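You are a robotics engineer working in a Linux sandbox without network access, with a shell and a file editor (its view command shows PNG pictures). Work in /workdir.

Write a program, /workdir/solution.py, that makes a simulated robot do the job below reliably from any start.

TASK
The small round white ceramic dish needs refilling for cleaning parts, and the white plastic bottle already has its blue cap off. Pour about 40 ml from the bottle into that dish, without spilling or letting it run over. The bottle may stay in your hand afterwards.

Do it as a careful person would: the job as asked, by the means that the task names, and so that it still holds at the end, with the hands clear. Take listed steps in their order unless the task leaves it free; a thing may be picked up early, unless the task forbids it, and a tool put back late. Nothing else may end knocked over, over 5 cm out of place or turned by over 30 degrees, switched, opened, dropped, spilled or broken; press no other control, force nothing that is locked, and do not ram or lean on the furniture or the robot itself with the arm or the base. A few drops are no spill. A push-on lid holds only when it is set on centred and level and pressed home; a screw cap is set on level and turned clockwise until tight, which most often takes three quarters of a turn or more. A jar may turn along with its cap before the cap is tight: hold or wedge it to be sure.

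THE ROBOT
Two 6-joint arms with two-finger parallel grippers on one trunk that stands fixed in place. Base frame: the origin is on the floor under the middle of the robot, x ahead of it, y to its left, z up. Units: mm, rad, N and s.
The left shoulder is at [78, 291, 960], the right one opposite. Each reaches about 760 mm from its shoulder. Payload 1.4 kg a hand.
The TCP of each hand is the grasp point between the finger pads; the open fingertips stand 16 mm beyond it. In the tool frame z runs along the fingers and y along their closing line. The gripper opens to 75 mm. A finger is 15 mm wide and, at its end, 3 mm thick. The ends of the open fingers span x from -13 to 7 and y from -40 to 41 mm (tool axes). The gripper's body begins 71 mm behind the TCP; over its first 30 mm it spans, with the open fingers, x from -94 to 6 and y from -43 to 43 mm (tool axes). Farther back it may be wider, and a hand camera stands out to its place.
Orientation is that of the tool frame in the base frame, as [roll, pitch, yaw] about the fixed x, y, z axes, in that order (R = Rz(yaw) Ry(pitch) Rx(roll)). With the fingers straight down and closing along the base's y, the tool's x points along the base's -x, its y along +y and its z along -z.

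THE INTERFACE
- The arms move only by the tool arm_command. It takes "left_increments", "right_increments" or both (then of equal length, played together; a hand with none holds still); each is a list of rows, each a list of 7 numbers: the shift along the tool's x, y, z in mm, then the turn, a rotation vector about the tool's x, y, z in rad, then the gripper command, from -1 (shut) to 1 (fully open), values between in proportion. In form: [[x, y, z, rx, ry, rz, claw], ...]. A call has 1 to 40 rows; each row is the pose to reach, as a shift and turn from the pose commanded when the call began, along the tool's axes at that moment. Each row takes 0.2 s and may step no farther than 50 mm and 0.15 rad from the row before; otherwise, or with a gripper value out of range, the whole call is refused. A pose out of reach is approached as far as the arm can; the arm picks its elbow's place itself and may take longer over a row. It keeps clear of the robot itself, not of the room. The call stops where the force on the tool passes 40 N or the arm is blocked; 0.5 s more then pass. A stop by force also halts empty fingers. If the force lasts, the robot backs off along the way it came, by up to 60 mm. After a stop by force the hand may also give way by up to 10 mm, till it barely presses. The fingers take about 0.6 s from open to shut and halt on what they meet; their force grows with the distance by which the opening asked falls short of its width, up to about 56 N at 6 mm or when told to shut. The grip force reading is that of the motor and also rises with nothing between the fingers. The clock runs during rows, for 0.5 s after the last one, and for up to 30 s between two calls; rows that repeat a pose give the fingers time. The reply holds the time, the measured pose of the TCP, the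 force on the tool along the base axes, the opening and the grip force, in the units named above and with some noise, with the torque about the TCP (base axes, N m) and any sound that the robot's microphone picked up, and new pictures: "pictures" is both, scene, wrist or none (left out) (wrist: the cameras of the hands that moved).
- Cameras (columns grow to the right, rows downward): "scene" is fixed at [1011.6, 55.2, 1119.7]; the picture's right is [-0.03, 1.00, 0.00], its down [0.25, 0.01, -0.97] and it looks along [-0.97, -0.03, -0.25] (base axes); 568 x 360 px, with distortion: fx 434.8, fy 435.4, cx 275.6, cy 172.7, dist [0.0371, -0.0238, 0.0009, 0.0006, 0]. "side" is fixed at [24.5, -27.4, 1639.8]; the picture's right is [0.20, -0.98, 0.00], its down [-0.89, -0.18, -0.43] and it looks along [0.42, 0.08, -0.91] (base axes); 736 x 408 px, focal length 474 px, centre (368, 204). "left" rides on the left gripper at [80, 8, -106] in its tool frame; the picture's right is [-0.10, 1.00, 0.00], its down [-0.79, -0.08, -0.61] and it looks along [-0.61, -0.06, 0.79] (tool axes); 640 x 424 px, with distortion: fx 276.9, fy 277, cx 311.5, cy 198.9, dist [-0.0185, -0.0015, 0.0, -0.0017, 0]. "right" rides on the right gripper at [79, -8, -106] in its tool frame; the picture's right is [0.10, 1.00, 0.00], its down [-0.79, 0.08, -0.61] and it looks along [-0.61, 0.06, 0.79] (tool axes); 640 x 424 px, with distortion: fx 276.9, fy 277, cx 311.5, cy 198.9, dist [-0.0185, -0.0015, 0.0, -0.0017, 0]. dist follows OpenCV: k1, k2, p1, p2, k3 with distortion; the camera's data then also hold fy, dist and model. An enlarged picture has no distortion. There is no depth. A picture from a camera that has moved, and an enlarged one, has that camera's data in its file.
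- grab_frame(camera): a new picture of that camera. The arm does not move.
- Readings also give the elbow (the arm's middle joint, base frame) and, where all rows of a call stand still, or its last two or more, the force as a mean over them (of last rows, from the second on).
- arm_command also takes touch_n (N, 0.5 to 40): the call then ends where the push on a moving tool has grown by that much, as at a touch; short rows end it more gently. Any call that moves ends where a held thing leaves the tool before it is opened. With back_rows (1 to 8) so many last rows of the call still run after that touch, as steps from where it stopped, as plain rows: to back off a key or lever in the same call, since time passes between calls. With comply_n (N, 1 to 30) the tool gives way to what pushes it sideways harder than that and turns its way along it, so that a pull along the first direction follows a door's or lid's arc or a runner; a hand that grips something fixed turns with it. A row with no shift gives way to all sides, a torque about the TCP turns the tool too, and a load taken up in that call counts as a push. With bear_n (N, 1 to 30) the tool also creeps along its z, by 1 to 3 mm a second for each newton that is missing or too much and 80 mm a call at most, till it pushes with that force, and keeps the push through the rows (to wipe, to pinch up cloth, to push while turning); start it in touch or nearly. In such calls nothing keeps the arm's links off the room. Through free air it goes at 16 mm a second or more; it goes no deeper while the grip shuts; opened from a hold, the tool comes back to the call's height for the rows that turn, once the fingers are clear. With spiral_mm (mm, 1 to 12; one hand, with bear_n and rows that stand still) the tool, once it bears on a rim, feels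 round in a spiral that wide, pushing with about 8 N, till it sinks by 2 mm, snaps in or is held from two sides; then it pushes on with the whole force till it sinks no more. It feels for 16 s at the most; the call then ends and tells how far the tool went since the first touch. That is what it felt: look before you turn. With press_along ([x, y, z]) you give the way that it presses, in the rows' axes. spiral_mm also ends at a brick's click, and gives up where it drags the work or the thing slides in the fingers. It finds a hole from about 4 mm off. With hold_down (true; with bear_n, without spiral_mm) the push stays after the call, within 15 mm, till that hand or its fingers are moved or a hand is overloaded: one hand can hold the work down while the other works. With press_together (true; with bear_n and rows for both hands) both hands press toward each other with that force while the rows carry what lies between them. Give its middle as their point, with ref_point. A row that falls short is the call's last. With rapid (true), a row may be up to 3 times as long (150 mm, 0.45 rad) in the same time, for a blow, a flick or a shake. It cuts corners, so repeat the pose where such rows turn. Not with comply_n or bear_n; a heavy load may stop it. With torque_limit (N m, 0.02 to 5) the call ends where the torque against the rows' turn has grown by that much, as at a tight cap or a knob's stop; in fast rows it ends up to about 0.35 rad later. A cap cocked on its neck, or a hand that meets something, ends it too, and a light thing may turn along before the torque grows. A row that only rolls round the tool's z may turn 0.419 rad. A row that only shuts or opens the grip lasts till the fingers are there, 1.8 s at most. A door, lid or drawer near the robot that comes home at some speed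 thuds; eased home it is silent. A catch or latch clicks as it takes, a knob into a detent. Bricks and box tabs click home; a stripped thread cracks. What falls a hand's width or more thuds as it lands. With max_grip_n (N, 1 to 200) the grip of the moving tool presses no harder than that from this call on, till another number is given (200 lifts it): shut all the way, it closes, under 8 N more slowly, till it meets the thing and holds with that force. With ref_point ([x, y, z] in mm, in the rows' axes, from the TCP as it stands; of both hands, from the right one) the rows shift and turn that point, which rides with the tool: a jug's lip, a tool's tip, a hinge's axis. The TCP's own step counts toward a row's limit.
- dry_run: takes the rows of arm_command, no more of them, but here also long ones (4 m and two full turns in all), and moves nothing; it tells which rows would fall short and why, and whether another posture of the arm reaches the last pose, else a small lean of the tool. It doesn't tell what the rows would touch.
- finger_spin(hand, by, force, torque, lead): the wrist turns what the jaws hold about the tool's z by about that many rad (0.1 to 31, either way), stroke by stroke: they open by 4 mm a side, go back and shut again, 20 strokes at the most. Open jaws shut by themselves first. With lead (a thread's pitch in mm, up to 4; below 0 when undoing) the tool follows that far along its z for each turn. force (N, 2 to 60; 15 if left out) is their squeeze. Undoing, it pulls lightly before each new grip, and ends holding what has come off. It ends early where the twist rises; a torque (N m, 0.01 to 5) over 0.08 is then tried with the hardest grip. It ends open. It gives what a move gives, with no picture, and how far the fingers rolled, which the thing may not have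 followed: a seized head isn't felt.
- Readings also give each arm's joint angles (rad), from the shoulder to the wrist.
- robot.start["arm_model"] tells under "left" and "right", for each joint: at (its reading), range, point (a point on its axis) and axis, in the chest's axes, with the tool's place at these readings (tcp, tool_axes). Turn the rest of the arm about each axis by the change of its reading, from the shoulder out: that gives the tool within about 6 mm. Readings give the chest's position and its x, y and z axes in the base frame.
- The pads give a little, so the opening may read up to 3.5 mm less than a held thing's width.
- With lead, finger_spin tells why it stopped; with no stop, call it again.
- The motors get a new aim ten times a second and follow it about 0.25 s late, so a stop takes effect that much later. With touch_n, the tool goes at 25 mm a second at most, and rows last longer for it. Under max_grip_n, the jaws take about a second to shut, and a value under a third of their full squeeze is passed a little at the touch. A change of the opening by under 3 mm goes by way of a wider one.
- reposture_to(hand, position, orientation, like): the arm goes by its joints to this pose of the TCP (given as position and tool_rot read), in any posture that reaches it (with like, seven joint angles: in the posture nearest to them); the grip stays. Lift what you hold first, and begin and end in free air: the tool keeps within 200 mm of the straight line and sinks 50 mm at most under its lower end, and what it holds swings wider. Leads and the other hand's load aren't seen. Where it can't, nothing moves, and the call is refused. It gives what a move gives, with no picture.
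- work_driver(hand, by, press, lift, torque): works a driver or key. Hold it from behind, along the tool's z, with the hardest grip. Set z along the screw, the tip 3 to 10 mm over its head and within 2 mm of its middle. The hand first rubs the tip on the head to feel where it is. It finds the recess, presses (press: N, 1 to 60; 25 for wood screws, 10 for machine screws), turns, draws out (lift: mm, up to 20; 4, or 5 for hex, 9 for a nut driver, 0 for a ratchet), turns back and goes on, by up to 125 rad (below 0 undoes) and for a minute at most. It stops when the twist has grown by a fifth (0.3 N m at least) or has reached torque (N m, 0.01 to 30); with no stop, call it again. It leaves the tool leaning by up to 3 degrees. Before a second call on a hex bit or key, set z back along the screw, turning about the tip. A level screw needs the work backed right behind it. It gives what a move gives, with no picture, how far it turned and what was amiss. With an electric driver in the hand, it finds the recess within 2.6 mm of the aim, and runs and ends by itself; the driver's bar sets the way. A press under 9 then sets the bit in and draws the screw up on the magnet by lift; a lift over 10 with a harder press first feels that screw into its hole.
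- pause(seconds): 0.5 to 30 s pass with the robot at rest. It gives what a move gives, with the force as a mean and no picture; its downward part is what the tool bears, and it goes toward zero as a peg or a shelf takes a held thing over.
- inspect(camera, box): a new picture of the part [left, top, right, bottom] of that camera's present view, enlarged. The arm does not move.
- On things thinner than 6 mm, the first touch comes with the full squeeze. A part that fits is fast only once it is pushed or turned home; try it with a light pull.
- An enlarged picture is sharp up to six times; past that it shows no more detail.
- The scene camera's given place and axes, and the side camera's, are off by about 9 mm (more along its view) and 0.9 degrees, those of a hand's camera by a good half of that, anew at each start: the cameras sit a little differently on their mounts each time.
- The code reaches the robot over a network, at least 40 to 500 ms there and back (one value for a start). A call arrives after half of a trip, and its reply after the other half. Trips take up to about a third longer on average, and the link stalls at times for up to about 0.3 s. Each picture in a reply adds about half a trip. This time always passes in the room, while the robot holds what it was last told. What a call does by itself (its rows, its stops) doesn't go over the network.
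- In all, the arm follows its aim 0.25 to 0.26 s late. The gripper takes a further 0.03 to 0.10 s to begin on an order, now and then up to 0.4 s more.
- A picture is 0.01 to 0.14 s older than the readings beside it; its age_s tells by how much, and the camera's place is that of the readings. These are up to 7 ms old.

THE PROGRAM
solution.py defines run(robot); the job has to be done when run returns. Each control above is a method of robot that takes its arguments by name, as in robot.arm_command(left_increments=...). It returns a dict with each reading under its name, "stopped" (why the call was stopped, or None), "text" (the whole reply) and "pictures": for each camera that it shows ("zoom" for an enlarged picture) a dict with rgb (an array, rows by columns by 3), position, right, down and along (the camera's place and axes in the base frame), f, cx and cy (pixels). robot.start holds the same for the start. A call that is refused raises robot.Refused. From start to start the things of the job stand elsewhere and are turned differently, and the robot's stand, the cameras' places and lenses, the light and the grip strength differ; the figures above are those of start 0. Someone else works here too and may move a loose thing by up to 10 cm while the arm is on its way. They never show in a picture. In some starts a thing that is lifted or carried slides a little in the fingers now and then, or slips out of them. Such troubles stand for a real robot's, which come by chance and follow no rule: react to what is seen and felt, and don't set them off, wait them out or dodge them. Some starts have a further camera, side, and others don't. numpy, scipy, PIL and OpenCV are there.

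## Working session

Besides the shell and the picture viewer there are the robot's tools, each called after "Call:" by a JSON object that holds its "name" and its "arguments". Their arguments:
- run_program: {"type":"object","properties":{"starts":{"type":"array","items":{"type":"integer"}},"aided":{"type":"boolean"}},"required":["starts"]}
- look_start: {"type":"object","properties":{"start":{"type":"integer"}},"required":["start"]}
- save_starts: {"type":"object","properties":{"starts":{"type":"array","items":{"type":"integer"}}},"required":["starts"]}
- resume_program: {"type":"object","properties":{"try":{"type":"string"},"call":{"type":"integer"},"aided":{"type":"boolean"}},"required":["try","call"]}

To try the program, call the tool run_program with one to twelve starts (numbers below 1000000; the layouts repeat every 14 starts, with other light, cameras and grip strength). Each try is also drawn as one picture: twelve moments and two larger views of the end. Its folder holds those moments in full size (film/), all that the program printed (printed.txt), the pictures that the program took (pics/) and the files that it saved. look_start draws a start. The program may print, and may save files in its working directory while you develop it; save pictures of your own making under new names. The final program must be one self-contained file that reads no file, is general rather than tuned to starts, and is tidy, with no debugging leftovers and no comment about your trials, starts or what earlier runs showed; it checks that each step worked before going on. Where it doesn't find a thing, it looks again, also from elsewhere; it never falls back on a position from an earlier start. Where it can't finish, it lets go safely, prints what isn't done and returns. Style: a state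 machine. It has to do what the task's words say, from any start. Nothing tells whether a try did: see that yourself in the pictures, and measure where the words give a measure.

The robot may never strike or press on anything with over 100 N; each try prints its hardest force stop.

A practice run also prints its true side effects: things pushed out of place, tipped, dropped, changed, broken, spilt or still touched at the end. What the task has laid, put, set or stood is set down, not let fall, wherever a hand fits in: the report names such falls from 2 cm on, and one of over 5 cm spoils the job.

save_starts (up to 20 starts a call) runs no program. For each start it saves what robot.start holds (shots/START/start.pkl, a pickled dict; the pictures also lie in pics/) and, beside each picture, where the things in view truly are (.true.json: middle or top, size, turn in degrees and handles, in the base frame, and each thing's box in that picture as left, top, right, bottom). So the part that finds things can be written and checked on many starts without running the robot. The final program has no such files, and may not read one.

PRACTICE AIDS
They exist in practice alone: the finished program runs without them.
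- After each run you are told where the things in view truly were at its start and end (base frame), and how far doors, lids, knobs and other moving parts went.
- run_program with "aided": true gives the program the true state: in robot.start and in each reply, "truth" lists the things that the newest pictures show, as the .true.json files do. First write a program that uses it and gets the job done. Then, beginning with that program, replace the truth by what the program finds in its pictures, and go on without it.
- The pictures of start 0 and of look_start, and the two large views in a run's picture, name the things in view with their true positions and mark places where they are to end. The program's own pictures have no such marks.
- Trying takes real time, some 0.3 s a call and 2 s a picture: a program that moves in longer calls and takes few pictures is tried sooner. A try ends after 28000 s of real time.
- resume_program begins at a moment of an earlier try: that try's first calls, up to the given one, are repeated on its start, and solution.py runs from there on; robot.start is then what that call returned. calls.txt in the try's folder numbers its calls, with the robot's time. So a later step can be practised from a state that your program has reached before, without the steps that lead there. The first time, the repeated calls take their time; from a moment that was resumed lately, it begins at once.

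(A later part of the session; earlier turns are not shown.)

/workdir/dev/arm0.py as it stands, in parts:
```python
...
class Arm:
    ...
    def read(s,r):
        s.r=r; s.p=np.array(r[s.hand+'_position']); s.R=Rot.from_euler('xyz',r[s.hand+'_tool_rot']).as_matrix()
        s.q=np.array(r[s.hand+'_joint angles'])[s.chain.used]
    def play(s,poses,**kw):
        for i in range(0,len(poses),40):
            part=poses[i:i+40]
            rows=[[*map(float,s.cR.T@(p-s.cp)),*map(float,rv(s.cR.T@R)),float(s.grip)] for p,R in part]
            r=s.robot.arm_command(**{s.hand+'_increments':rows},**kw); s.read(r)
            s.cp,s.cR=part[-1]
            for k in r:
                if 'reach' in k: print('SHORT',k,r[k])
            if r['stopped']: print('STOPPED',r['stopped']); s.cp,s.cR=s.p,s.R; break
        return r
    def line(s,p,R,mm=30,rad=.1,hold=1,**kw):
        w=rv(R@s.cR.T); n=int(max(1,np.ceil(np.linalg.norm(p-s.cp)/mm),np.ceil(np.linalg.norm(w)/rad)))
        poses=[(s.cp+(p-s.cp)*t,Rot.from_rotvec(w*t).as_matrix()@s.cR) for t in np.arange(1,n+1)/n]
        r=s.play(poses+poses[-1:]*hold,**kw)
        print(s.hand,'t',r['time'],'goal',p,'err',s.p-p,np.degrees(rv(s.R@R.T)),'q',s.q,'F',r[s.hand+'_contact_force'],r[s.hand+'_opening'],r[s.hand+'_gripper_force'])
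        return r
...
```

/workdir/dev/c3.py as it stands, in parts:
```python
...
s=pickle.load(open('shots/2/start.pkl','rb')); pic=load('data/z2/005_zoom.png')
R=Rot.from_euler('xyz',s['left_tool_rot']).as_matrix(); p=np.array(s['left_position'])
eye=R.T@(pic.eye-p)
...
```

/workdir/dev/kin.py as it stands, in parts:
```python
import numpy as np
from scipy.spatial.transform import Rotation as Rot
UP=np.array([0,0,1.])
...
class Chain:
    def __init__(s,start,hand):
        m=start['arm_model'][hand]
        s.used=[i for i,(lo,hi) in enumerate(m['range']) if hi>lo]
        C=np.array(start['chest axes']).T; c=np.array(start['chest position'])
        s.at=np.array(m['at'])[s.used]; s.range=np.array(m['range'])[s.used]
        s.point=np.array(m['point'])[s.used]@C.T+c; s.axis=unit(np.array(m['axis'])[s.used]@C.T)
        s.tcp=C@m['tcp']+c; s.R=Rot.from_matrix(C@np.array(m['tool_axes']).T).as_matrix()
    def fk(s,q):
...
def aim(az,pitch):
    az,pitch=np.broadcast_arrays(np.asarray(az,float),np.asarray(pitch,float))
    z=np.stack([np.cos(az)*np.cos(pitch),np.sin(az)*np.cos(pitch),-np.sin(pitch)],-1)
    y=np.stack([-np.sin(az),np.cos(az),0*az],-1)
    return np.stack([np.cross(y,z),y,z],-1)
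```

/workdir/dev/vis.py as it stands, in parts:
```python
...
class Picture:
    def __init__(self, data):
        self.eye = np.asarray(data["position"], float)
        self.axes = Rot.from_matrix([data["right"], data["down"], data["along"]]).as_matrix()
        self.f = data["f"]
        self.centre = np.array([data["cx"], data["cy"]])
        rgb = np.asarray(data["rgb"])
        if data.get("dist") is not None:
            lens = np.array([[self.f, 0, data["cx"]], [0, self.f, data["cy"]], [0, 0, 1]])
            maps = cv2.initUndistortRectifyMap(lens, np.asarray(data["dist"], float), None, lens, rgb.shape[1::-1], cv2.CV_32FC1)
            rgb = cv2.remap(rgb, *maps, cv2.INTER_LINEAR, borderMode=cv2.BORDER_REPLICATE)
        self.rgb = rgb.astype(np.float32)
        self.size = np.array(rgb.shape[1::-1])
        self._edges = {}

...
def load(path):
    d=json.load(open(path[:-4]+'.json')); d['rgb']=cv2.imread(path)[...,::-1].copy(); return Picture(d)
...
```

```bash
mkdir -p /workdir/src && cd /workdir/src && cat > a_head.py <<'E'
"""Pours about 40 ml from the open plastic bottle into the small ceramic dish.

One hand takes the bottle. The camera of the other hand watches from the side: it measures
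where the bottle's lip is over the dish, how far the bottle is tilted, and how high the liquid
stands on the dish's inner wall. Lengths are in mm and angles in rad, in the base frame.
"""
from collections import namedtuple
from itertools import product

import cv2
import numpy as np
from scipy.ndimage import gaussian_filter1d
from scipy.spatial.transform import Rotation

DEGREE = np.pi / 180
UP = np.array([0, 0, 1.0])
TABLE = 780                 # height of the bench
CLUTTER = 14                # height of the small things that lie on it

Pose = namedtuple("Pose", "foot axis")              # of a round thing
Tool = namedtuple("Tool", "position rotation")      # of a hand's TCP


class Trouble(Exception):
    """A step didn't work."""


# ---------------------------------------------------------------- geometry

def norm(vectors):
    return np.linalg.norm(vectors, axis=-1)


def unit(vectors):
    return vectors / norm(vectors)[..., None]


def apply(rotations, vectors):
    return (rotations @ np.asarray(vectors, float)[..., None])[..., 0]


def turn(axis, angle):
    """Rotation matrices about the axes; both may be arrays."""
    vectors = np.asarray(axis, float) * np.asarray(angle, float)[..., None]
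    matrices = Rotation.from_rotvec(vectors.reshape(-1, 3)).as_matrix()
    return matrices.reshape(vectors.shape[:-1] + (3, 3))


def rotation_vector(matrices):
    return Rotation.from_matrix(matrices).as_rotvec()


def rotation_between(old, new):
    """The smallest rotation that takes one direction into another."""
    return turn(unit(old + new), np.pi) @ turn(old, np.pi)


def frame_of(axis):
    side = unit(np.cross(axis, np.eye(3)[np.argmin(np.abs(axis))]))
    return np.column_stack([side, np.cross(axis, side), axis])


def bearing(vector):
    return np.arctan2(vector[..., 1], vector[..., 0])


def tilt_of(pose):
    return np.arccos(np.clip(pose.axis[2], -1, 1))


def pointing(azimuth, pitch):
    """Tool rotation with the fingers pitched below level, closing level, the camera below."""
    return turn(UP, azimuth) @ turn([0, 1, 0], np.pi / 2 + np.asarray(pitch))


def grid(*values):
    """All combinations of the values, as one flat array for each."""
    return [axis.ravel() for axis in np.meshgrid(*values)]


E
cat > b_vision.py <<'E'
# ---------------------------------------------------------------- vision

class Shape:
    """A solid of revolution: (radius, height) points, of which the creases show as circles."""

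    def __init__(self, name, profile, creases):
        self.name, self.creases = name, creases
        self.profile = np.array(profile, float)
        self.radius, self.height = self.profile.max(0)

    def middle(self, pose):
        return pose.foot + pose.axis * self.height / 2

    def placed(self, middle, axis):
        return Pose(middle - axis * self.height / 2, axis)

    def outline(self, pose, eye, step):
        """Points and tangents, about a step apart, of the edges that show from the eye."""
        frame = frame_of(pose.axis)
        eye = (eye - pose.foot) @ frame
        r, h = self.profile.T
        dr, dh = np.diff(r), np.diff(h)
        grazing = (r[:-1] + dr * (eye[2] - h[:-1]) / np.maximum(dh, 1e-6)) / norm(eye[:2])
        limb = np.arccos(np.clip(grazing, -1, 1))

        def shares(length):
            count = round(length / step)
            return (np.arange(count) + .5) / max(count, 1)

        rows = []
        for i, side in product(range(1, len(dr)), (-1, 1)):
            low, high = sorted(limb[i - 1:i + 1])
            low = 0 if i in self.creases else low
            rows += [(r[i], side * (low + t * (high - low)), h[i], 0, 1, 0)
                     for t in shares((high - low) * r[i])]
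            if 0 < limb[i] < np.pi:
                rows += [(r[i] + t * dr[i], side * limb[i], h[i] + t * dh[i], dr[i], 0, dh[i])
                         for t in shares(np.hypot(dr[i], dh[i]))]
        radius, angle, height, out, around, up = np.array(rows).T
        cos, sin = np.cos(angle + bearing(eye)), np.sin(angle + bearing(eye))
        points = np.column_stack([radius * cos, radius * sin, height])
        tangents = np.column_stack([out * cos - around * sin, out * sin + around * cos, up])
        rays = points[:, None] + unit(eye - points)[:, None] * np.arange(2, 70, 2)[:, None]
        seen = (norm(rays[..., :2]) > np.interp(rays[..., 2], h, r, 0, 0) - .3).all(1)
        return pose.foot + points[seen] @ frame.T, unit(tangents[seen]) @ frame.T


DISH = Shape("dish", [(0, 3.7), (33.85, 3.7), (36.1, 28), (33, 28), (0, 28)], {2, 3})
BOTTLE = Shape("bottle", [(0, 0), (17.8, 0), (21.5, 2.2), (22.25, 4.7), (22.25, 84.5), (21.1, 90),
                          (12, 105), (13.8, 106.4), (13.8, 108.4), (11, 110), (11, 122.6),
                          (0, 122.6)], {7, 10})
MOUTH_RADIUS = 11


class Picture:
    """An undistorted picture with its camera's place; the correction turns the camera."""

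    def __init__(self, data, correction):
        self.eye = np.asarray(data["position"], float)
        axes = Rotation.from_matrix([data["right"], data["down"], data["along"]]).as_matrix()
        self.axes = axes @ correction.T
        self.f, self.centre = data["f"], np.array([data["cx"], data["cy"]])
        rgb = np.asarray(data["rgb"])
        self.size = np.array(rgb.shape[1::-1])
        if data.get("dist") is not None:
            lens = np.array([[self.f, 0, data["cx"]], [0, self.f, data["cy"]], [0, 0, 1]])
            maps = cv2.initUndistortRectifyMap(lens, np.asarray(data["dist"], float), None, lens,
                                               rgb.shape[1::-1], cv2.CV_32FC1)
            rgb = cv2.remap(rgb, *maps, cv2.INTER_LINEAR, borderMode=cv2.BORDER_REPLICATE)
        self.rgb = rgb.astype(np.float32)
        self.edge_fields = {}

    def project(self, points):
        local = (points - self.eye) @ self.axes.T
        return local[..., :2] / np.maximum(local[..., 2:], 1) * self.f + self.centre

    def mm_per_pixel(self, point):
        return max((point - self.eye) @ self.axes[2], 1) / self.f

    def inside(self, pixels):
        return ((pixels > 2) & (pixels < self.size - 3)).all(-1)

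    def normals(self, points, tangents):
        way = unit(self.project(points + tangents * .1) - self.project(points))
        return way[..., ::-1] * [1, -1]

    def edges(self, blur):
        """Each pixel's edge direction as a vector at twice its angle, up to 1 long."""
        if blur not in self.edge_fields:
            soft = cv2.GaussianBlur(self.rgb, (0, 0), blur)
            gx, gy = (cv2.Sobel(soft, -1, *order) * blur / 8 for order in ((1, 0), (0, 1)))
            xx, yy, xy = (gx * gx).mean(2), (gy * gy).mean(2), (gx * gy).mean(2)
            self.edge_fields[blur] = np.dstack([xx - yy, 2 * xy]) / (xx + yy + 6)[..., None]
        return self.edge_fields[blur]

    def support(self, pixels, normals, blur):
        """How well the edges at pixels (m, n, 2) agree with the normals (n, 2), from -1 to 1."""
        field = sample(self.edges(blur), pixels)
        nx, ny = normals.T.astype(np.float32)
        return field[..., 0] * (nx * nx - ny * ny) + field[..., 1] * 2 * nx * ny


def sample(image, pixels):
    return cv2.remap(image, pixels.astype(np.float32), None, cv2.INTER_LINEAR)


def search(picture, shape):
    """The likeliest places on the bench where the shape stands, the best first."""
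    tile = np.column_stack(grid(np.arange(-20, 20, 2.5), np.arange(-20, 20, 2.5), [0]))
    found = []
    for foot in np.column_stack(grid(np.arange(200, 860, 40), np.arange(-480, 481, 40), [TABLE])):
        pose = Pose(foot, UP)
        if picture.inside(picture.project(shape.middle(pose))):
            points, tangents = shape.outline(pose, picture.eye, 5)
            pixels = picture.project(points + tile[:, None])
            score = picture.support(pixels, picture.normals(points, tangents), 1).mean(1)
            found.append((score.max(), foot + tile[score.argmax()]))
    best = []
    for _, foot in sorted(found, key=lambda entry: -entry[0]):
        if len(best) < 3 and all(norm(foot - pose.foot) > 45 for pose in best):
            best.append(Pose(foot, UP))
    return best


def locate(picture, shape, guess, reach, lean, depth):
    """The best rough match within a reach (mm), a lean (rad) and a share of the distance."""
    middle = shape.middle(guess)
    sight, mm = middle - picture.eye, picture.mm_per_pixel(middle)
    blur = max(1, round(1.2 / mm))
    steps = np.arange(-reach / mm, reach / mm, blur * 1.3)
    shifts = np.column_stack(grid(steps, steps)).astype(np.float32)
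    across = unit(np.cross(guess.axis, sight))

    def spread(limit, step):
        return np.arange(-round(limit / step), round(limit / step) + 1) * step

    best = -np.inf, guess
    for stretch, roll, nod in product(spread(depth, .05), spread(lean, .05), spread(lean, .08)):
        axis = turn(across, nod) @ turn(np.cross(across, guess.axis), roll) @ guess.axis
        pose = shape.placed(middle + sight * stretch, axis)
        points, tangents = shape.outline(pose, picture.eye, 5)
        pixels = picture.project(points).astype(np.float32) + shifts[:, None]
        score = picture.support(pixels, picture.normals(points, tangents), blur).mean(1)
        if score.max() > best[0]:
            shift = shifts[score.argmax()] @ picture.axes[:2] * mm * (1 + stretch)
            best = score.max(), Pose(pose.foot + shift, axis)
    return best[1]


def fit(picture, shape, pose):
    """Refines a rough pose on the edges. Returns it with the share of the outline that matches."""
    rng = np.random.default_rng(0)
    for reach in (4, 3, 2, 1.2, .8, .8):
        middle = shape.middle(pose)
        mm = picture.mm_per_pixel(middle)
        points, tangents = shape.outline(pose, picture.eye, 1.5)
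        pixels, normals = picture.project(points), picture.normals(points, tangents)
        slides, hinges = frame_of(unit(middle - picture.eye)).T, frame_of(pose.axis).T[:2]
        moves = [*slides, *(np.cross(hinge, points - middle) for hinge in hinges)]
        jacobian = np.column_stack([((picture.project(points + move / 100) - pixels) * normals)
                                    .sum(1) * 100 for move in moves])
        spread = np.array([1.5, 1.5, .03 * norm(middle - picture.eye), .05, .05])
        half = 2 * int(max(3, reach / mm))
        offsets = np.arange(-half, half + .1, .5)
        lines = pixels + offsets[:, None, None] * normals
        if reach > 1.5:
            support = picture.support(lines, normals, max(1, round(reach / 5 / mm))).clip(0)
            step, cover = np.zeros(5), np.diag(spread * reach / 4) ** 2
            for _ in range(6):
                trials = rng.multivariate_normal(step, cover, 1000)
                index = np.round((trials @ jacobian.T + half) * 2).astype(int)
                score = support[index.clip(0, len(offsets) - 1), np.arange(len(points))].mean(1)
                score -= .003 * ((trials / spread) ** 2).sum(1)
                best = trials[np.argsort(-score)[:50]]
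                step, cover = best.mean(0), np.cov(best.T) * 1.5
        else:
            miss, strength = nearest_edges(picture, lines, normals, offsets, reach / mm)
            step = np.zeros(5)
            for _ in range(8):
                weight = strength / (1 + ((miss - jacobian @ step) / max(.6, .2 / mm)) ** 2)
                normal = jacobian.T @ (jacobian * weight[:, None]) + np.diag(spread ** -2)
                step = np.linalg.solve(normal, jacobian.T @ (weight * miss))
        pose = shape.placed(middle + step[:3] @ slides, turn(step[3:] @ hinges, 1) @ pose.axis)
    matched = (strength > .3) & (np.abs(miss - jacobian @ step) < max(1, .4 / mm))
    return pose, matched.mean()


def nearest_edges(picture, lines, normals, offsets, reach):
    """For each search line, the offset (pixels) and the strength of the edge near its middle."""
    along = normals[:, ::-1] * [1, -1]
    colour = np.mean([sample(picture.rgb, lines + along * k) for k in range(-2, 3)], 0)
    slope = 2 * np.sqrt((gaussian_filter1d(colour, 2, axis=0, order=1) ** 2).mean(2))
    before, here, after = slope[:-2], slope[1:-1], slope[2:]
    peak = (here >= before) & (here > after) & picture.inside(lines[1:-1])
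    strength = peak * here / (here + 3) * picture.support(lines[1:-1], normals, 1).clip(0) ** .5
    miss = offsets[1:-1, None] + peak * (after - before) / (8 * here - 4 * (before + after) + 1e-6)
    nearness = np.exp(-.5 * (offsets[1:-1, None] / max(reach, 1.5)) ** 2)
    best = (strength * nearness).argmax(0), np.arange(len(normals))
    return miss[best], strength[best]


E
cat > d_camera.py <<'E'
class Camera:
    """One of the robot's cameras, which measures the poses of the bottle and the dish."""

    def __init__(self, robot, name):
        self.robot, self.name = robot, name
        self.correction = np.eye(3)

    def view(self):
        reply = self.robot.grab_frame(camera=self.name)
        return Picture(reply["pictures"][self.name], self.correction)

    def close_up(self, view, shape, pose, margin):
        """An enlarged picture of a thing, with a margin (mm) round it."""
        pixels = view.project(shape.outline(pose, view.eye, 5)[0])
        low, high = pixels.min(0), pixels.max(0)
        extent = high - low + 2 * margin / view.mm_per_pixel(shape.middle(pose))
        size = view.size * np.clip((extent / view.size).max(), 1 / 6, 1)
        corner = np.clip((low + high - size) / 2, 0, view.size - size)
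        reply = self.robot.inspect(camera=self.name, box=[int(v) for v in (*corner, *corner + size)])
        return Picture(reply["pictures"]["zoom"], self.correction)

    def measure(self, shape, guess, reach, lean=0.0):
        """The pose of a thing near a guess and the quality of the match, from 0 to 1."""
        view = self.view()
        if not view.inside(view.project(shape.middle(guess))):
            return guess, 0
        pose = locate(view, shape, guess, reach, lean, reach / norm(guess.foot - view.eye))
        picture = self.close_up(view, shape, pose, 12)
        return fit(picture, shape, locate(picture, shape, pose, 8, min(lean, .05), .08))

    def level(self, upright, eye):
        """Turns the camera about its eye so that a thing known to stand upright does so."""
        fix = rotation_between(upright.axis, UP)
        self.correction = fix @ self.correction
        return Pose(eye + fix @ (upright.foot - eye), UP)


E
cat > e_arm.py <<'E'
# ---------------------------------------------------------------- arms

# Spheres (x, y, z, radius) round the hand, in tool axes; a finger's y counts from its pad.
FINGER = np.array([(0, 0, 10, 7), (-12, 1, 0, 7), (-25, 4, -16, 9), (-2, 6, -20, 9),
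                   (-42, 9, -35, 11), (-60, 14, -50, 11), (-8, 14, -50, 16), (-80, 23, -66, 11)])
PALM = np.array([(-70, 0, -90, 42), (-18, 0, -90, 42), (-44, 0, -140, 45), (40, 0, -125, 18),
                 (84, 0, -112, 26)])
LINK_RADIUS = 48
EYE = np.array([80, 0, -106])                       # the hand's camera, in tool axes
EYE_AXES = turn([0, 1, 0], -.657) @ turn(UP, np.pi / 2)
OPEN, SHUT = 1.0, -1.0
FULL_OPENING = 75

Body = namedtuple("Body", "centres radii")


class Arm:
    """An arm's kinematics, for many postures at once, and its moves."""

    def __init__(self, robot, name):
        self.robot, self.name, self.camera = robot, name, Camera(robot, name)
        model = robot.start["arm_model"][name]
        chest, axes = np.array(robot.start["chest position"]), np.array(robot.start["chest axes"])
        self.used = [i for i, (low, high) in enumerate(model["range"]) if high > low]
        self.zero, self.limits = (np.array(model[key])[self.used] for key in ("at", "range"))
        self.pivots = np.array(model["point"])[self.used] @ axes + chest
        self.hinges = unit(np.array(model["axis"])[self.used] @ axes)
        rotation = Rotation.from_matrix((model["tool_axes"] @ axes).T).as_matrix()
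        self.home = Tool(model["tcp"] @ axes + chest, rotation)
        self.claw = OPEN
        self.note(robot.start)
        self.aim = self.tool        # where the hand is taken to be at its present command

    def forward(self, joints):
        """The tool poses, joint places and joint axes of postures (n, 6)."""
        rotation, shift = np.tile(np.eye(3), (len(joints), 1, 1)), np.zeros((len(joints), 3))
        places, axes = [], []
        for pivot, hinge, angle in zip(self.pivots, self.hinges, (joints - self.zero).T):
            places.append(rotation @ pivot + shift)
            axes.append(rotation @ hinge)
            rotation = rotation @ turn(hinge, angle)
            shift = places[-1] - rotation @ pivot
        tool = Tool(rotation @ self.home.position + shift, rotation @ self.home.rotation)
        return tool, np.stack(places, 1), np.stack(axes, 1)

    def inverse(self, goal, joints, steps=25):
        """Postures near the given ones for tool poses, and their slack (rad) to the joint stops."""
        for _ in range(steps):
            tool, places, axes = self.forward(joints)
            error = np.hstack([(goal.position - tool.position) / 200,
                               rotation_vector(goal.rotation @ tool.rotation.swapaxes(1, 2))])
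            jacobian = np.dstack([np.cross(axes, tool.position[:, None] - places) / 200, axes])
            normal = jacobian @ jacobian.swapaxes(1, 2) + np.eye(6) / 1000
            step = np.linalg.solve(normal, jacobian @ error[..., None])[..., 0]
            step /= np.maximum(1, np.abs(step).max(1, keepdims=True) / .4)
            joints = np.clip(joints + step, *self.limits.T)
        slack = np.minimum(joints - self.limits[:, 0], self.limits[:, 1] - joints).min(1)
        return joints, np.where(norm(error) < .01, slack, -1)

    def trace(self, path):
        """The postures (poses, n, 6) along n paths, and each path's least slack."""
        joints, postures, slacks = np.tile(self.zero, (len(path[0].position), 1)), [], []
        for goal in path:
            joints, slack = self.inverse(goal, joints, 12 if postures else 30)
            postures.append(joints)
            slacks.append(slack)
        return np.array(postures), np.min(slacks, 0)

    def body(self, joints, opening):
        """Spheres round the fingers, the hand and the links, for postures (..., 6)."""
        tool, places, _ = self.forward(joints.reshape(-1, 6))
        finger = FINGER + [0, opening / 2, 0, 0]
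        hand = np.vstack([finger, finger * [1, -1, 1, 1], PALM])
        links = [places[:, i] + (places[:, i + 1] - places[:, i]) * share
                 for i, share in product((1, 2), (.25, .5, .75, 1))] + [places[:, 4]]
        centres = np.hstack([tool.position[:, None] + hand[:, :3] @ tool.rotation.swapaxes(1, 2),
                             np.stack(links, 1)])
        radii = np.append(hand[:, 3], [LINK_RADIUS] * len(links))
        return Body(centres.reshape(joints.shape[:-1] + (-1, 3)), radii)

    def note(self, reply):
        rotation = Rotation.from_euler("xyz", reply[self.name + "_tool_rot"]).as_matrix()
        self.tool = Tool(np.array(reply[self.name + "_position"]), rotation)
        self.joints = np.array(reply[self.name + "_joint angles"])[self.used]
        self.opening = reply[self.name + "_opening"]

    def rows(self, poses):
        back = self.aim.rotation.T
        return [np.hstack([back @ (position - self.aim.position), rotation_vector(back @ rotation),
                           self.claw]).tolist() for position, rotation in poses]

    def follow(self, path, speed=150, spin=.55, rest=1, **options):
        """Moves straight through tool poses, at most at a speed (mm/s) and a spin (rad/s)."""
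        poses = [self.aim]
        for goal in path:
            start = poses[-1]
            shift = goal.position - start.position
            twist = rotation_vector(goal.rotation @ start.rotation.T)
            count = int(np.ceil(max(norm(shift) / speed, norm(twist) / spin, .01) / .2))
            poses += [Tool(start.position + shift * share, turn(twist, share) @ start.rotation)
                      for share in np.arange(1, count + 1) / count]
        poses = poses[1:] + poses[-1:] * rest
        for part in (poses[i:i + 40] for i in range(0, len(poses), 40)):
            reply = self.robot.arm_command(**{self.name + "_increments": self.rows(part)}, **options)
            self.note(reply)
            self.aim = part[-1]
            if reply["stopped"] or any("out of reach" in key for key in reply):
                self.aim = self.tool
                raise Trouble(f"the {self.name} arm stopped: {reply['stopped'] or 'out of reach'}")

    def reach(self, goal, speed=150, within=2.5):
        """Moves to a tool pose and makes up for what the soft joints leave undone."""
        for _ in range(3):
            self.aim = self.tool
            self.follow([goal], speed)
            if norm(self.tool.position - goal.position) < within:
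                break

    def swing(self, joints):
        """Goes to a posture with all joints turning evenly."""
        count = 2 + int(np.abs(joints - self.joints).max() / .08)
        tools = self.forward(np.linspace(self.joints, joints, count)[1:])[0]
        self.aim = self.tool
        self.follow([Tool(*pose) for pose in zip(*tools)], 220, .7)

    def shift(self, way, speed=100):
        self.aim = self.tool
        self.follow([Tool(self.tool.position + way, self.tool.rotation)], speed)

    def grip(self, claw, **options):
        self.claw = claw
        self.follow([], rest=7, **options)


E
cat > f_plan.py <<'E'
# ---------------------------------------------------------------- planning

GRIP = np.array([8, 0, 68])     # the TCP in the bottle's frame: x along the approach, z its axis
APPROACH = [(95, 100, .5), (70, 35, 0), (35, 15, 0), (0, 0, 0)]     # mm back, mm up, rad steeper
CARRY_LIFT = 30                 # extra height of the bottle until the camera has it over the dish
LIP_HEIGHT = 52                 # over the bench, while pouring
LIP_AHEAD = 4                   # beyond the dish's middle, as a thin stream bends backward
MAX_TILT = 94 * DEGREE

Grasp = namedtuple("Grasp", "azimuth pitch")
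Pour = namedtuple("Pour", "heading twist")      # of the bottle's mouth; the fingers' turn from it
Option = namedtuple("Option", "score choice postures")


def approach(bottle, grasp):
    """Tool poses from hovering near the bottle to having it between the fingers."""
    frame = rotation_between(UP, bottle.axis) @ turn(UP, grasp.azimuth)
    return [Tool(bottle.foot + frame @ (GRIP + [-back, 0, up]),
                 frame @ pointing(0, grasp.pitch + steeper)) for back, up, steeper in APPROACH]


def hold_of(tool, bottle):
    """The tool's pose in the frame of the bottle that it holds."""
    ahead = unit(np.cross(tool.rotation[:, 1], bottle.axis))
    back = np.array([ahead, np.cross(bottle.axis, ahead), bottle.axis])
    return Tool(back @ (tool.position - bottle.foot), back @ tool.rotation)


def held_bottle(tool, hold):
    frame = tool.rotation @ hold.rotation.T
    return Pose(tool.position - frame @ hold.position, frame[:, 2])


def pouring(dish, pour, hold, tilt, lift=0):
    """The tool pose for a tilt of the bottle: it comes in over the dish and sinks as it tips."""
    facing = turn(UP, pour.heading)
    tipped = facing @ turn([0, 1, 0], tilt)
    tail = BOTTLE.height * np.cos(tilt) + (BOTTLE.radius - MOUTH_RADIUS) * np.sin(tilt)
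    lip = [LIP_AHEAD - 70 * max(0, 1.1 - tilt), 0, max(LIP_HEIGHT, tail + CLUTTER + 6) + lift]
    foot = dish.foot + facing @ lip - tipped @ [MOUTH_RADIUS, 0, BOTTLE.height]
    frame = tipped @ turn(UP, pour.twist)
    return Tool(foot + frame @ hold.position, frame @ hold.rotation)


def room(body, *things):
    """The least gap (mm) from a body to the bench's clutter and to upright (shape, pose) things."""
    gaps = body.centres[..., 2] - TABLE - CLUTTER
    for shape, pose in things:
        beside = norm((body.centres - pose.foot)[..., :2]) - shape.radius
        above = body.centres[..., 2] - pose.foot[2] - shape.height
        gaps = np.minimum(gaps, np.hypot(beside.clip(0), above.clip(0)))
    return (gaps - body.radii).min(-1)


def gap_between(bodies, obstacle):
    """The least gap (mm) from each of many bodies to all postures of another body."""
    centres = obstacle.centres.reshape(-1, 3)
    radii = np.resize(obstacle.radii, len(centres))
    gaps = cdist(bodies.centres.reshape(-1, 3), centres) - radii
    return (gaps.min(1).reshape(bodies.centres.shape[:-1]) - bodies.radii).min(-1)


def in_sight(eyes, points, body):
    """Which points (p, 3) a body's spheres leave in sight of each of the eyes (n, 3)."""
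    rays, spheres = points - eyes[:, None], body.centres - eyes[:, None]
    along = np.clip(unit(rays) @ spheres.swapaxes(1, 2), 0, norm(rays)[..., None])
    return (norm(spheres)[:, None] ** 2 - along ** 2 > body.radii ** 2).all(2)


def lack(value, enough):
    """A cost that is 0 where a value is enough, 1 where it is zero, and steep below that."""
    return np.clip(1 - value / enough, 0, None) ** 2


def best_options(score, choices, postures, slack, count):
    order = [i for i in np.argsort(-score) if slack[i] > .03][:count]
    return [Option(score[i], type(choices)(*(c[i] for c in choices)), postures[:, i]) for i in order]


def grasp_options(arm, bottle, dish, pitch):
    """The arm's best way to take the bottle at a pitch, if it has one."""
    aside = np.arange(-80, 81, 10) * DEGREE
    grasps = Grasp(bearing(bottle.foot - arm.pivots[0]) + aside, np.full(len(aside), pitch))
    postures, slack = arm.trace(approach(bottle, grasps))
    way_in = arm.body(np.linspace(arm.joints, postures[0], 6), FULL_OPENING)
    score = -(2 * lack(slack, .4) + .2 * aside ** 2
              + lack(room(arm.body(postures, FULL_OPENING), (DISH, dish)).min(0), 20)
              + 2 * lack(room(way_in, (BOTTLE, bottle)).min(0), 30))
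    return best_options(score, grasps, postures, slack, 1)


def pour_options(arm, dish, hold):
    """The arm's best ways to pour."""
    aside, twist = grid(np.arange(-135, 136, 15) * DEGREE, np.arange(-60, 61, 10) * DEGREE)
    pours = Pour(bearing(dish.foot - arm.pivots[0]) + aside, twist)
    path = [pouring(dish, pours, hold, tilt) for tilt in np.linspace(0, MAX_TILT, 6)]
    postures, slack = arm.trace(path)
    gaps = room(arm.body(postures, 2 * BOTTLE.radius), (DISH, dish))
    score = -(2 * lack(slack, .4) + lack(gaps.min(0), 16))
    return best_options(score, pours, postures, slack, 8)


def watch_postures(arm, dish, things):
    """Postures from which the arm's camera looks into the dish, with a score for each."""
    rng = np.random.default_rng(0)
    azimuth, pitch, roll, column, distance = rng.uniform(
        [-1.3, .4, -2, -.5, 260], [1.3, 1.9, 2, .5, 440], (6000, 5)).T
    rotation = pointing(bearing(dish.foot - arm.pivots[0]) + azimuth, pitch) @ turn(UP, roll)
    pixel = np.column_stack(np.broadcast_arrays(column, -.33, 1))
    sight = apply(rotation @ EYE_AXES, unit(pixel))
    position = dish.foot + UP * 35 - sight * distance[:, None] - rotation @ EYE
    steepness = np.arcsin(-sight[:, 2])
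    keep = np.abs(steepness - 38 * DEGREE) < 12 * DEGREE
    (joints,), slack = arm.trace([Tool(position[keep], rotation[keep])])
    way = arm.body(np.linspace(arm.joints, joints, 6), 0)
    score = -(2 * lack(slack, .3) + 2 * lack(room(way, *things).min(0) - 30, 40)
              + (distance[keep] - 260) / 600 + 3 * (steepness[keep] - 38 * DEGREE) ** 2)
    order = [i for i in np.argsort(-score) if slack[i] > .05][:500]
    return joints[order], score[order]


def watch_option(watcher, candidates, pourer, postures, dish, pour, hold):
    """The best posture to watch a pour from: clear of the other arm, with a good side view."""
    joints, score = candidates
    tool, own = watcher.forward(joints)[0], watcher.body(joints, 0)
    eyes = tool.position + tool.rotation @ EYE
    way = watcher.body(np.linspace(watcher.joints, joints, 6)[1:], 0)
    gap = np.minimum(gap_between(own, pourer.body(postures, FULL_OPENING)),
                     gap_between(way, pourer.body(pourer.joints, FULL_OPENING)).min(0))
    bottle = held_bottle(pouring(dish, pour, hold, MAX_TILT), hold)
    rim = dish.foot + turn(UP, np.arange(12) * np.pi / 6) @ [DISH.radius, 0, DISH.height]
    marks = np.vstack([rim, bottle.foot + np.outer(np.linspace(0, BOTTLE.height, 8), bottle.axis)])
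    fingers = Body(own.centres[:, :2 * len(FINGER)], own.radii[:2 * len(FINGER)] + 8)
    seen = (in_sight(eyes, marks, pourer.body(postures[-1], 2 * BOTTLE.radius))
            & in_sight(eyes, marks, fingers))
    sideways = np.abs(np.sin(bearing(eyes - dish.foot) - pour.heading))
    score = score - 3 * lack(gap, 60) - 3 * (1 - seen.mean(1)) - lack(sideways, 1)
    return Option(score.max(), joints[score.argmax()], None)


E
sed -i 's/^from scipy.spatial.transform import Rotation/from scipy.spatial.distance import cdist\nfrom scipy.spatial.transform import Rotation/' a_head.py
cat > /workdir/dev/p1.py <<'E'
import pickle,json,time,sys,glob
exec(''.join(open(f).read() for f in sorted(glob.glob('/workdir/src/[a-f]_*.py'))))
np.set_printoptions(suppress=True,precision=2,linewidth=220)
class R: pass
def layout(i):
    r=R(); r.start=pickle.load(open(f'/workdir/shots/{i}/start.pkl','rb'))
    t=json.load(open(f'/workdir/shots/{i}/pics/000_scene.true.json'))['things']
    return r,Pose(np.r_[t[0]['centre'][:2],780.],UP),Pose(np.r_[t[1]['centre'][:2],780.],UP)
if __name__=='__main__':
  for i in range(14):
    r,B,D=layout(i); arms=[Arm(r,'left'),Arm(r,'right')]
    for a,o in (arms,arms[::-1]):
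        t=time.time(); cand=watch_postures(o,D,[(BOTTLE,B)]); t1=time.time()-t
        for pitch in (30,):
            pitch*=DEGREE; hold=Tool(GRIP,pointing(0,pitch))
            g=grasp_options(a,B,D,pitch); P=pour_options(a,D,hold)
            if not g or not P: print(i,a.name,'none',len(g),len(P)); continue
            g=g[0]; res=[]
            for p in P:
                w=watch_option(o,cand,a,np.vstack([np.linspace(a.joints,g.postures[0],3),g.postures,p.postures]),D,p.choice,hold); res.append((p.score+w.score,p,w))
            s,p,w=max(res,key=lambda x:x[0]); tool=o.forward(w.choice[None])[0]; eye=tool.position[0]+tool.rotation[0]@EYE-D.foot
            print(i,a.name[0],'tot %.2f g %.2f az %d | p %.2f head %d (%d) tw %d | w %.2f az %d el %d d %d'%(s+g.score,g.score,g.choice.azimuth/DEGREE,p.score,p.choice.heading/DEGREE,(p.choice.heading-bearing(D.foot-a.pivots[0]))/DEGREE,p.choice.twist/DEGREE,w.score,(bearing(eye)-p.choice.heading)/DEGREE,np.arcsin(unit(eye-UP*35)[2])/DEGREE,norm(eye)),w.choice,len(cand[0]),'%.1f %.1f'%(t1,time.time()-t))
  print(EYE_AXES.T)
E
cd /workdir; python3 dev/p1.py
```

```text
0 l tot -1.13 g -0.25 az -75 | p -0.34 head 44 (75) tw -20 | w -0.54 az -136 el 26 d 291 [ 0.25  1.09  0.6   1.18  1.03 -0.39] 500 1.1 4.7
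0 r tot -1.66 g -0.20 az 61 | p -0.59 head -36 (-75) tw 29 | w -0.87 az 128 el 28 d 356 [ 0.02  0.31  1.72  0.47  0.9  -1.15] 500 0.4 2.0
1 l tot -1.06 g -0.19 az -31 | p -0.59 head 13 (59) tw -29 | w -0.27 az -109 el 28 d 303 [ 0.08  0.36  1.71  0.8   0.97 -0.78] 500 0.3 2.2
1 r tot -1.07 g -0.25 az 6 | p -0.12 head -40 (-75) tw 10 | w -0.70 az 146 el 37 d 393 [0.13 0.53 1.43 1.22 0.88 0.07] 500 0.4 2.5
2 l tot -1.42 g -0.19 az -29 | p -0.59 head 36 (75) tw -29 | w -0.64 az -117 el 30 d 348 [ 0.03  0.78  0.91  1.11  0.91 -1.27] 500 0.3 2.0
2 r tot -1.24 g -0.19 az 41 | p -0.34 head -46 (-75) tw 20 | w -0.71 az 135 el 29 d 433 [ 0.12  0.45  1.3   1.04  0.86 -1.51] 500 0.4 2.9
3 l tot -0.97 g -0.21 az -19 | p -0.12 head 45 (75) tw -10 | w -0.64 az -141 el 37 d 391 [ 0.4   0.46  1.25  1.01  1.24 -0.56] 500 0.3 5.9
3 right none 0 8
4 l tot -1.34 g -0.19 az -30 | p -0.58 head 32 (75) tw -20 | w -0.57 az -135 el 31 d 361 [-0.05  0.54  1.32  1.17  0.96 -0.75] 500 0.3 4.6
4 r tot -1.25 g -0.19 az 40 | p -0.12 head -44 (-75) tw 10 | w -0.94 az 136 el 35 d 398 [ 0.31  0.39  1.37  0.78  1.23 -0.78] 500 0.3 3.8
5 l tot -1.51 g -0.29 az 3 | p -0.59 head 25 (75) tw -29 | w -0.63 az -110 el 30 d 348 [-0.14  0.42  1.49  0.99  0.88 -1.4 ] 500 0.3 3.8
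5 r tot -0.93 g -0.19 az 57 | p -0.34 head -34 (-59) tw 20 | w -0.40 az 95 el 26 d 345 [ 0.38  0.62  1.35  0.48  0.69 -1.42] 500 0.4 1.8
6 left none 0 8
6 right none 0 8
7 l tot -1.18 g -0.22 az -15 | p -0.41 head 33 (75) tw -20 | w -0.56 az -135 el 31 d 361 [-0.03  0.55  1.3   1.17  0.96 -0.74] 500 0.3 2.3
7 r tot -1.09 g -0.19 az 46 | p -0.34 head -44 (-75) tw 20 | w -0.56 az 136 el 26 d 366 [ 0.24  0.4   1.56  0.68  0.97 -0.86] 500 0.4 2.8
8 l tot -1.66 g -0.19 az -50 | p -0.80 head -148 (-89) tw 40 | w -0.67 az 58 el 37 d 309 [-0.2   0.19  1.78  0.91  1.06 -1.3 ] 500 0.3 2.8
8 r tot -0.99 g -0.25 az 7 | p -0.14 head -29 (-45) tw 10 | w -0.61 az 80 el 26 d 345 [ 0.58  0.76  1.13  0.53  0.71 -1.38] 500 0.4 2.3
9 l tot -2.26 g -0.19 az -44 | p -1.24 head -145 (-90) tw 50 | w -0.83 az 57 el 41 d 310 [-0.14  0.49  1.35  1.1   1.18 -1.17] 500 0.4 3.0
9 r tot -1.05 g -0.19 az 31 | p -0.12 head -48 (-59) tw 10 | w -0.74 az 136 el 26 d 411 [ 0.53  0.49  1.37  0.65  1.14 -0.59] 500 0.3 1.8
10 l tot -1.47 g -0.19 az -25 | p -0.80 head 30 (75) tw -40 | w -0.48 az -116 el 30 d 348 [-0.09  0.6   1.21  1.03  0.89 -1.32] 500 0.3 1.6
10 r tot -1.96 g -0.19 az 40 | p -0.12 head 99 (75) tw -10 | w -1.64 az 52 el 29 d 392 [ 0.59 -0.15  2.54  0.    1.34  1.51] 500 0.3 1.4
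11 l tot -1.47 g -0.19 az -35 | p -0.80 head 29 (75) tw -40 | w -0.48 az -116 el 30 d 348 [-0.14  0.55  1.29  1.01  0.89 -1.34] 500 0.3 1.7
11 r tot -1.14 g -0.19 az 36 | p -0.12 head -52 (-75) tw 10 | w -0.82 az 141 el 35 d 398 [ 0.42  0.62  1.03  0.89  1.26 -0.74] 500 0.3 1.5
12 l tot -1.47 g -0.19 az -39 | p -0.80 head 26 (75) tw -40 | w -0.48 az -115 el 30 d 348 [-0.19  0.47  1.41  0.99  0.88 -1.37] 500 0.4 1.8
12 r tot -1.22 g -0.19 az 36 | p -0.34 head -53 (-75) tw 20 | w -0.69 az 133 el 29 d 433 [ 0.32  0.55  1.15  1.06  0.88 -1.46] 500 0.4 2.1
13 l tot -1.67 g -0.19 az -31 | p -0.80 head -143 (-90) tw 40 | w -0.68 az 54 el 37 d 309 [-0.12  0.36  1.57  0.92  1.08 -1.23] 500 0.4 2.1
13 r tot -1.81 g -0.19 az 45 | p -0.30 head -43 (-59) tw 0 | w -1.31 az 125 el 32 d 447 [ 0.43  0.84  0.58  1.32  1.1  -0.73] 500 0.3 1.5
[[ 0.    1.    0.  ]
 [-0.79  0.   -0.61]
 [-0.61  0.    0.79]]
```

```bash
cd /workdir/src && python3 - <<'E'
s=open('f_plan.py').read()
s=s.replace('''GRIP = np.array([8, 0, 68])     # the TCP in the bottle's frame: x along the approach, z its axis
APPROACH = [(95, 100, .5),''','''GRIP_DEPTH = 8                  # of the TCP beyond the bottle's axis
GRIPS = [(30 * DEGREE, 68), (23 * DEGREE, 76)]      # the fingers' pitch, their height on the bottle
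APPROACH = [(120, 90, .4),''')
s=s.replace('''Grasp = namedtuple("Grasp", "azimuth pitch")
Pour = namedtuple("Pour", "heading twist")      # of the bottle's mouth; the fingers' turn from it
''','''Grasp = namedtuple("Grasp", "azimuth pitch height")
Pour = namedtuple("Pour", "heading twist lift")     # of the mouth; of the fingers from it; of the lip
''')
s=s.replace('''    return [Tool(bottle.foot + frame @ (GRIP + [-back, 0, up]),
''','''    return [Tool(bottle.foot + apply(frame, [GRIP_DEPTH - back, 0, grasp.height + up]),
''')
s=s.replace('''    lip = [LIP_AHEAD - 70 * max(0, 1.1 - tilt), 0, max(LIP_HEIGHT, tail + CLUTTER + 6) + lift]
    foot = dish.foot + facing @ lip - tipped @ [MOUTH_RADIUS, 0, BOTTLE.height]
''','''    height = np.maximum(LIP_HEIGHT + pour.lift, tail + CLUTTER + 6) + lift
    lip = dish.foot + facing @ [LIP_AHEAD - 70 * max(0, 1.1 - tilt), 0, 0] + height[..., None] * UP
    foot = lip - tipped @ [MOUTH_RADIUS, 0, BOTTLE.height]
''')
a=s.index('def best_options'); b=s.index('def watch_postures')
s=s[:a]+'''def ranked(score, slack, count):
    return [i for i in np.argsort(-score) if slack[i] > .04][:count]


def grasp_options(arm, bottle, dish, pitch, height):
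    """The arm's best way to take the bottle with a grip, if it has one."""
    aside = np.arange(-80, 81, 10) * DEGREE
    azimuths = bearing(bottle.foot - arm.pivots[0]) + aside
    postures, slack = arm.trace(approach(bottle, Grasp(azimuths, pitch, height)))
    way_in = arm.body(np.linspace(arm.joints, postures[0], 6), FULL_OPENING)
    score = -(2 * lack(slack, .4) + .2 * aside ** 2
              + lack(room(arm.body(postures, FULL_OPENING), (DISH, dish)).min(0), 20)
              + 2 * lack(room(way_in, (BOTTLE, bottle)).min(0), 30))
    return [Option(score[i], Grasp(azimuths[i], pitch, height), postures[:, i])
            for i in ranked(score, slack, 1)]


def pour_options(arm, dish, hold):
    """The arm's best ways to pour. The lip is lifted where a finger would come near the dish."""
    aside, twists = grid(np.arange(-135, 136, 15) * DEGREE, np.arange(-60, 61, 10) * DEGREE)
    headings = bearing(dish.foot - arm.pivots[0]) + aside
    postures, slack = arm.trace([pouring(dish, Pour(headings, twists, 0), hold, tilt)
                                 for tilt in np.linspace(0, MAX_TILT, 6)])
    lifts = np.clip(9 - room(arm.body(postures[-2:], 2 * BOTTLE.radius), (DISH, dish)).min(0), 0, None)
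    score = -(2 * lack(slack, .4) + (lifts / 12) ** 2)
    return [Option(score[i], Pour(headings[i], twists[i], lifts[i]), postures[:, i])
            for i in ranked(score, slack, 16)]


'''+s[b:]
s=s.replace('''    order = [i for i in np.argsort(-score) if slack[i] > .05][:500]
''','''    order = ranked(score, slack, 400)
''')
a=s.index('def watch_option')
s=s[:a]+'''class Lookouts:
    """Postures from which an arm's camera looks into the dish, clear of what stands about."""

    def __init__(self, arm, other, dish, things):
        self.other, self.dish = other, dish
        azimuth, pitch, roll, column, distance = np.random.default_rng(0).uniform(
            [-1.3, .4, -2, -.5, 260], [1.3, 1.9, 2, .5, 440], (9000, 5)).T
        rotation = pointing(bearing(dish.foot - arm.pivots[0]) + azimuth, pitch) @ turn(UP, roll)
        pixel = np.column_stack(np.broadcast_arrays(column, -.33, 1))
        sight = apply(rotation @ EYE_AXES, unit(pixel))
        eyes = dish.foot + UP * 35 - sight * distance[:, None]
        slant = np.arcsin(-sight[:, 2]) - 38 * DEGREE
        keep = np.abs(slant) < 12 * DEGREE
        (joints,), slack = arm.trace([Tool((eyes - rotation @ EYE)[keep], rotation[keep])])
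        way = arm.body(np.linspace(arm.joints, joints, 6)[1:], 0)
        score = -(2 * lack(slack, .3) + 2 * lack(room(way, *things).min(0) - 30, 40)
                  + 3 * lack(gap_between(way, other.body(other.joints, FULL_OPENING)).min(0), 40)
                  + (distance[keep] - 260) / 600 + 4 * slant[keep] ** 2)
        best = ranked(score, slack, 500)
        self.joints, self.eyes, self.score = joints[best], eyes[keep][best], score[best]
        self.body = arm.body(self.joints, 0)

    def gaps(self, postures):
        return gap_between(self.body, self.other.body(postures, FULL_OPENING))

    def best(self, pour, hold, gaps):
        """The best one for a pour: clear of the other arm, with a free view from the side."""
        bottle = held_bottle(pouring(self.dish, pour.choice, hold, MAX_TILT), hold)
        spine = bottle.foot + np.outer(np.linspace(0, BOTTLE.height, 8), bottle.axis)
        rim = self.dish.foot + turn(UP, np.arange(12) * np.pi / 6) @ [DISH.radius, 0, DISH.height]
        marks, count = np.vstack([rim, spine]), 2 * len(FINGER)
        fingers = Body(self.body.centres[:, :count], self.body.radii[:count] + 8)
        seen = (in_sight(self.eyes, marks, self.other.body(pour.postures[-1], 2 * BOTTLE.radius))
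                & in_sight(self.eyes, marks, fingers))
        around = np.arccos(np.cos(bearing(self.eyes - self.dish.foot) - pour.choice.heading))
        score = self.score - (3 * lack(np.minimum(gaps, self.gaps(pour.postures)), 60)
                              + 3 * (1 - seen.mean(1)) + 1.2 * (around - 80 * DEGREE) ** 2)
        return Option(score.max(), self.joints[score.argmax()], None)


def plans(pourer, watcher, bottle, dish, hold):
    """Ways to do the job with the arms in these parts; with a hold, the bottle is in the hand."""
    lookouts = Lookouts(watcher, pourer, dish, [(BOTTLE, bottle)])
    grasps = [Option(0, None, pourer.joints[None])] if hold else [
        option for grip in GRIPS for option in grasp_options(pourer, bottle, dish, *grip)]
    for grasp in grasps if len(lookouts.joints) else []:
        gaps = lookouts.gaps(np.vstack([np.linspace(pourer.joints, grasp.postures[0], 4),
                                        grasp.postures]))
        held = hold or hold_of(approach(bottle, grasp.choice)[-1], bottle)
        for pour in pour_options(pourer, dish, held):
            watch = lookouts.best(pour, held, gaps)
            yield Plan(grasp.score + pour.score + watch.score, pourer, watcher,
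                       grasp.choice, grasp.postures[0], pour.choice, watch.choice)


'''
a=s.index('def watch_postures'); b=s.index('class Lookouts')
s=s[:a]+s[b:]
s=s.replace('''Option = namedtuple("Option", "score choice postures")
''','''Option = namedtuple("Option", "score choice postures")
Plan = namedtuple("Plan", "score pourer watcher grasp hover pour lookout")
''')
open('f_plan.py','w').write(s)
E
cat > /workdir/dev/p1.py <<'E'
import pickle,json,time,sys,glob
exec(''.join(open(f).read() for f in sorted(glob.glob('/workdir/src/[a-f]_*.py'))))
np.set_printoptions(suppress=True,precision=2,linewidth=220)
class R: pass
def layout(i):
    r=R(); r.start=pickle.load(open(f'/workdir/shots/{i}/start.pkl','rb'))
    t=json.load(open(f'/workdir/shots/{i}/pics/000_scene.true.json'))['things']
    return r,Pose(np.r_[t[0]['centre'][:2],780.],UP),Pose(np.r_[t[1]['centre'][:2],780.],UP)
def show(p,D):
    a,o=p.pourer,p.watcher
    tool=o.forward(p.lookout[None])[0]; eye=tool.position[0]+tool.rotation[0]@EYE-D.foot
    return '%s tot %.2f az %d pitch %d | head %d (%d) tw %d lift %d | az %d el %d d %d'%(a.name[0],p.score,p.grasp.azimuth/DEGREE,p.grasp.pitch/DEGREE,p.pour.heading/DEGREE,(p.pour.heading-bearing(D.foot-a.pivots[0]))/DEGREE,p.pour.twist/DEGREE,p.pour.lift,(bearing(eye)-p.pour.heading)/DEGREE,np.arcsin(unit(eye-UP*35)[2])/DEGREE,norm(eye))+str(p.lookout)
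if __name__=='__main__':
  for i in range(14):
    r,B,D=layout(i); arms=[Arm(r,'left'),Arm(r,'right')]
    for a,o in (arms,arms[::-1]):
        t=time.time(); P=list(plans(a,o,B,D,None))
        print(i,show(max(P,key=lambda p:p.score),D) if P else None,'%.1f'%(time.time()-t))
E
cd /workdir; OMP_NUM_THREADS=1 python3 dev/p1.py
```

```text
0 l tot -1.19 az -75 pitch 29 | head 29 (59) tw -29 lift 5 | az -99 el 33 d 329[ 0.29  0.56  1.36  0.64  0.81 -1.61] 6.8
0 r tot -1.34 az 61 pitch 29 | head -21 (-59) tw 40 lift 7 | az 100 el 32 d 336[ 0.1   0.68  1.08  1.11  0.89 -1.47] 2.6
1 l tot -0.86 az -31 pitch 29 | head 13 (59) tw -29 lift 5 | az -88 el 33 d 329[ 0.05  0.14  1.92  0.64  0.74 -1.8 ] 4.8
1 r tot -1.29 az 6 pitch 29 | head -25 (-59) tw 29 lift 5 | az 91 el 33 d 412[ 0.24  0.52  1.18  1.    0.84 -1.53] 2.1
2 l tot -1.57 az -29 pitch 29 | head 36 (75) tw -29 lift 5 | az -112 el 37 d 309[ 0.19  0.97  0.57  1.26  1.11 -1.12] 4.4
2 r tot -1.30 az 41 pitch 29 | head -31 (-59) tw 29 lift 5 | az 102 el 26 d 345[ 0.21  0.64  1.32  0.48  0.7  -1.41] 2.0
3 l tot -0.88 az -19 pitch 29 | head 30 (59) tw -29 lift 5 | az -93 el 33 d 329[ 0.41  0.52  1.43  0.63  0.81 -1.62] 3.5
3 r tot -2.60 az 42 pitch 29 | head 121 (75) tw -20 lift 2 | az -301 el 35 d 324[ 0.53 -0.49  2.62  0.53  1.65  1.66] 1.9
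4 l tot -1.11 az -30 pitch 29 | head 17 (59) tw -40 lift 7 | az -92 el 37 d 309[ 0.19  0.7   1.05  1.06  1.1  -1.15] 3.6
4 r tot -1.22 az 40 pitch 29 | head -29 (-59) tw 29 lift 5 | az 99 el 33 d 412[ 0.22  0.68  0.93  1.06  0.86 -1.48] 1.7
5 l tot -1.52 az -76 pitch 29 | head 25 (75) tw -29 lift 5 | az -100 el 41 d 310[ 0.12  0.66  1.08  1.18  1.19 -1.13] 3.4
5 r tot -0.75 az 57 pitch 29 | head -34 (-59) tw 20 lift 2 | az 95 el 26 d 345[ 0.38  0.62  1.35  0.48  0.69 -1.42] 2.8
6 l tot -3.29 az -7 pitch 23 | head 33 (59) tw -59 lift 9 | az -109 el 33 d 376[ 0.11  0.83  0.91  0.72  0.66 -1.78] 2.0
6 r tot -2.61 az 23 pitch 23 | head 121 (90) tw -59 lift 9 | az -46 el 40 d 323[ 0.18  0.93  0.68  0.96  0.88 -1.73] 2.8
7 l tot -1.14 az -15 pitch 29 | head 18 (59) tw -40 lift 7 | az -92 el 37 d 309[ 0.21  0.71  1.03  1.07  1.1  -1.15] 1.9
7 r tot -0.93 az 46 pitch 29 | head -29 (-59) tw 29 lift 5 | az 96 el 32 d 336[ 0.33  0.87  0.75  1.22  0.9  -1.43] 3.5
8 l tot -1.37 az -50 pitch 29 | head -148 (-89) tw 40 lift 7 | az 58 el 37 d 309[-0.2   0.19  1.78  0.91  1.06 -1.3 ] 2.0
8 r tot -0.80 az 7 pitch 29 | head -44 (-59) tw 20 lift 2 | az 95 el 26 d 345[ 0.58  0.76  1.13  0.53  0.71 -1.38] 2.6
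9 l tot -2.14 az -44 pitch 29 | head -145 (-90) tw 50 lift 10 | az 56 el 40 d 302[-0.16  0.58  1.26  1.17  1.18 -1.09] 1.3
9 r tot -0.86 az 31 pitch 29 | head -33 (-45) tw 20 lift 2 | az 87 el 26 d 345[ 0.55  0.94  0.82  0.64  0.73 -1.35] 4.2
10 l tot -1.73 az -25 pitch 29 | head 30 (75) tw -40 lift 7 | az -112 el 37 d 309[ 0.09  0.7   1.05  1.06  1.1  -1.15] 1.8
10 r tot -1.70 az 40 pitch 29 | head 84 (59) tw -20 lift 2 | az 75 el 36 d 416[ 0.81 -0.08  2.04  0.72  1.65  1.5 ] 2.4
11 l tot -1.74 az -35 pitch 29 | head 29 (75) tw -40 lift 7 | az -112 el 37 d 309[ 0.04  0.64  1.15  1.02  1.1  -1.16] 3.7
11 r tot -1.63 az 36 pitch 29 | head -37 (-59) tw 20 lift 2 | az 117 el 38 d 449[ 0.36  0.38  1.29  0.84  1.   -1.57] 2.0
12 l tot -1.71 az -39 pitch 29 | head 26 (75) tw -40 lift 7 | az -110 el 37 d 309[ 0.    0.54  1.31  0.98  1.09 -1.18] 1.6
12 r tot -1.56 az 36 pitch 29 | head 81 (59) tw -20 lift 2 | az 81 el 35 d 415[1.02 0.04 1.9  0.86 1.8  1.69] 3.0
13 l tot -1.54 az -31 pitch 29 | head -143 (-90) tw 40 lift 7 | az 59 el 40 d 302[-0.07  0.61  1.21  1.19  1.18 -1.08] 2.7
13 r tot -1.48 az 45 pitch 29 | head -28 (-45) tw 20 lift 2 | az 84 el 26 d 345[ 0.5   0.81  1.05  0.56  0.72 -1.37] 1.8
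```

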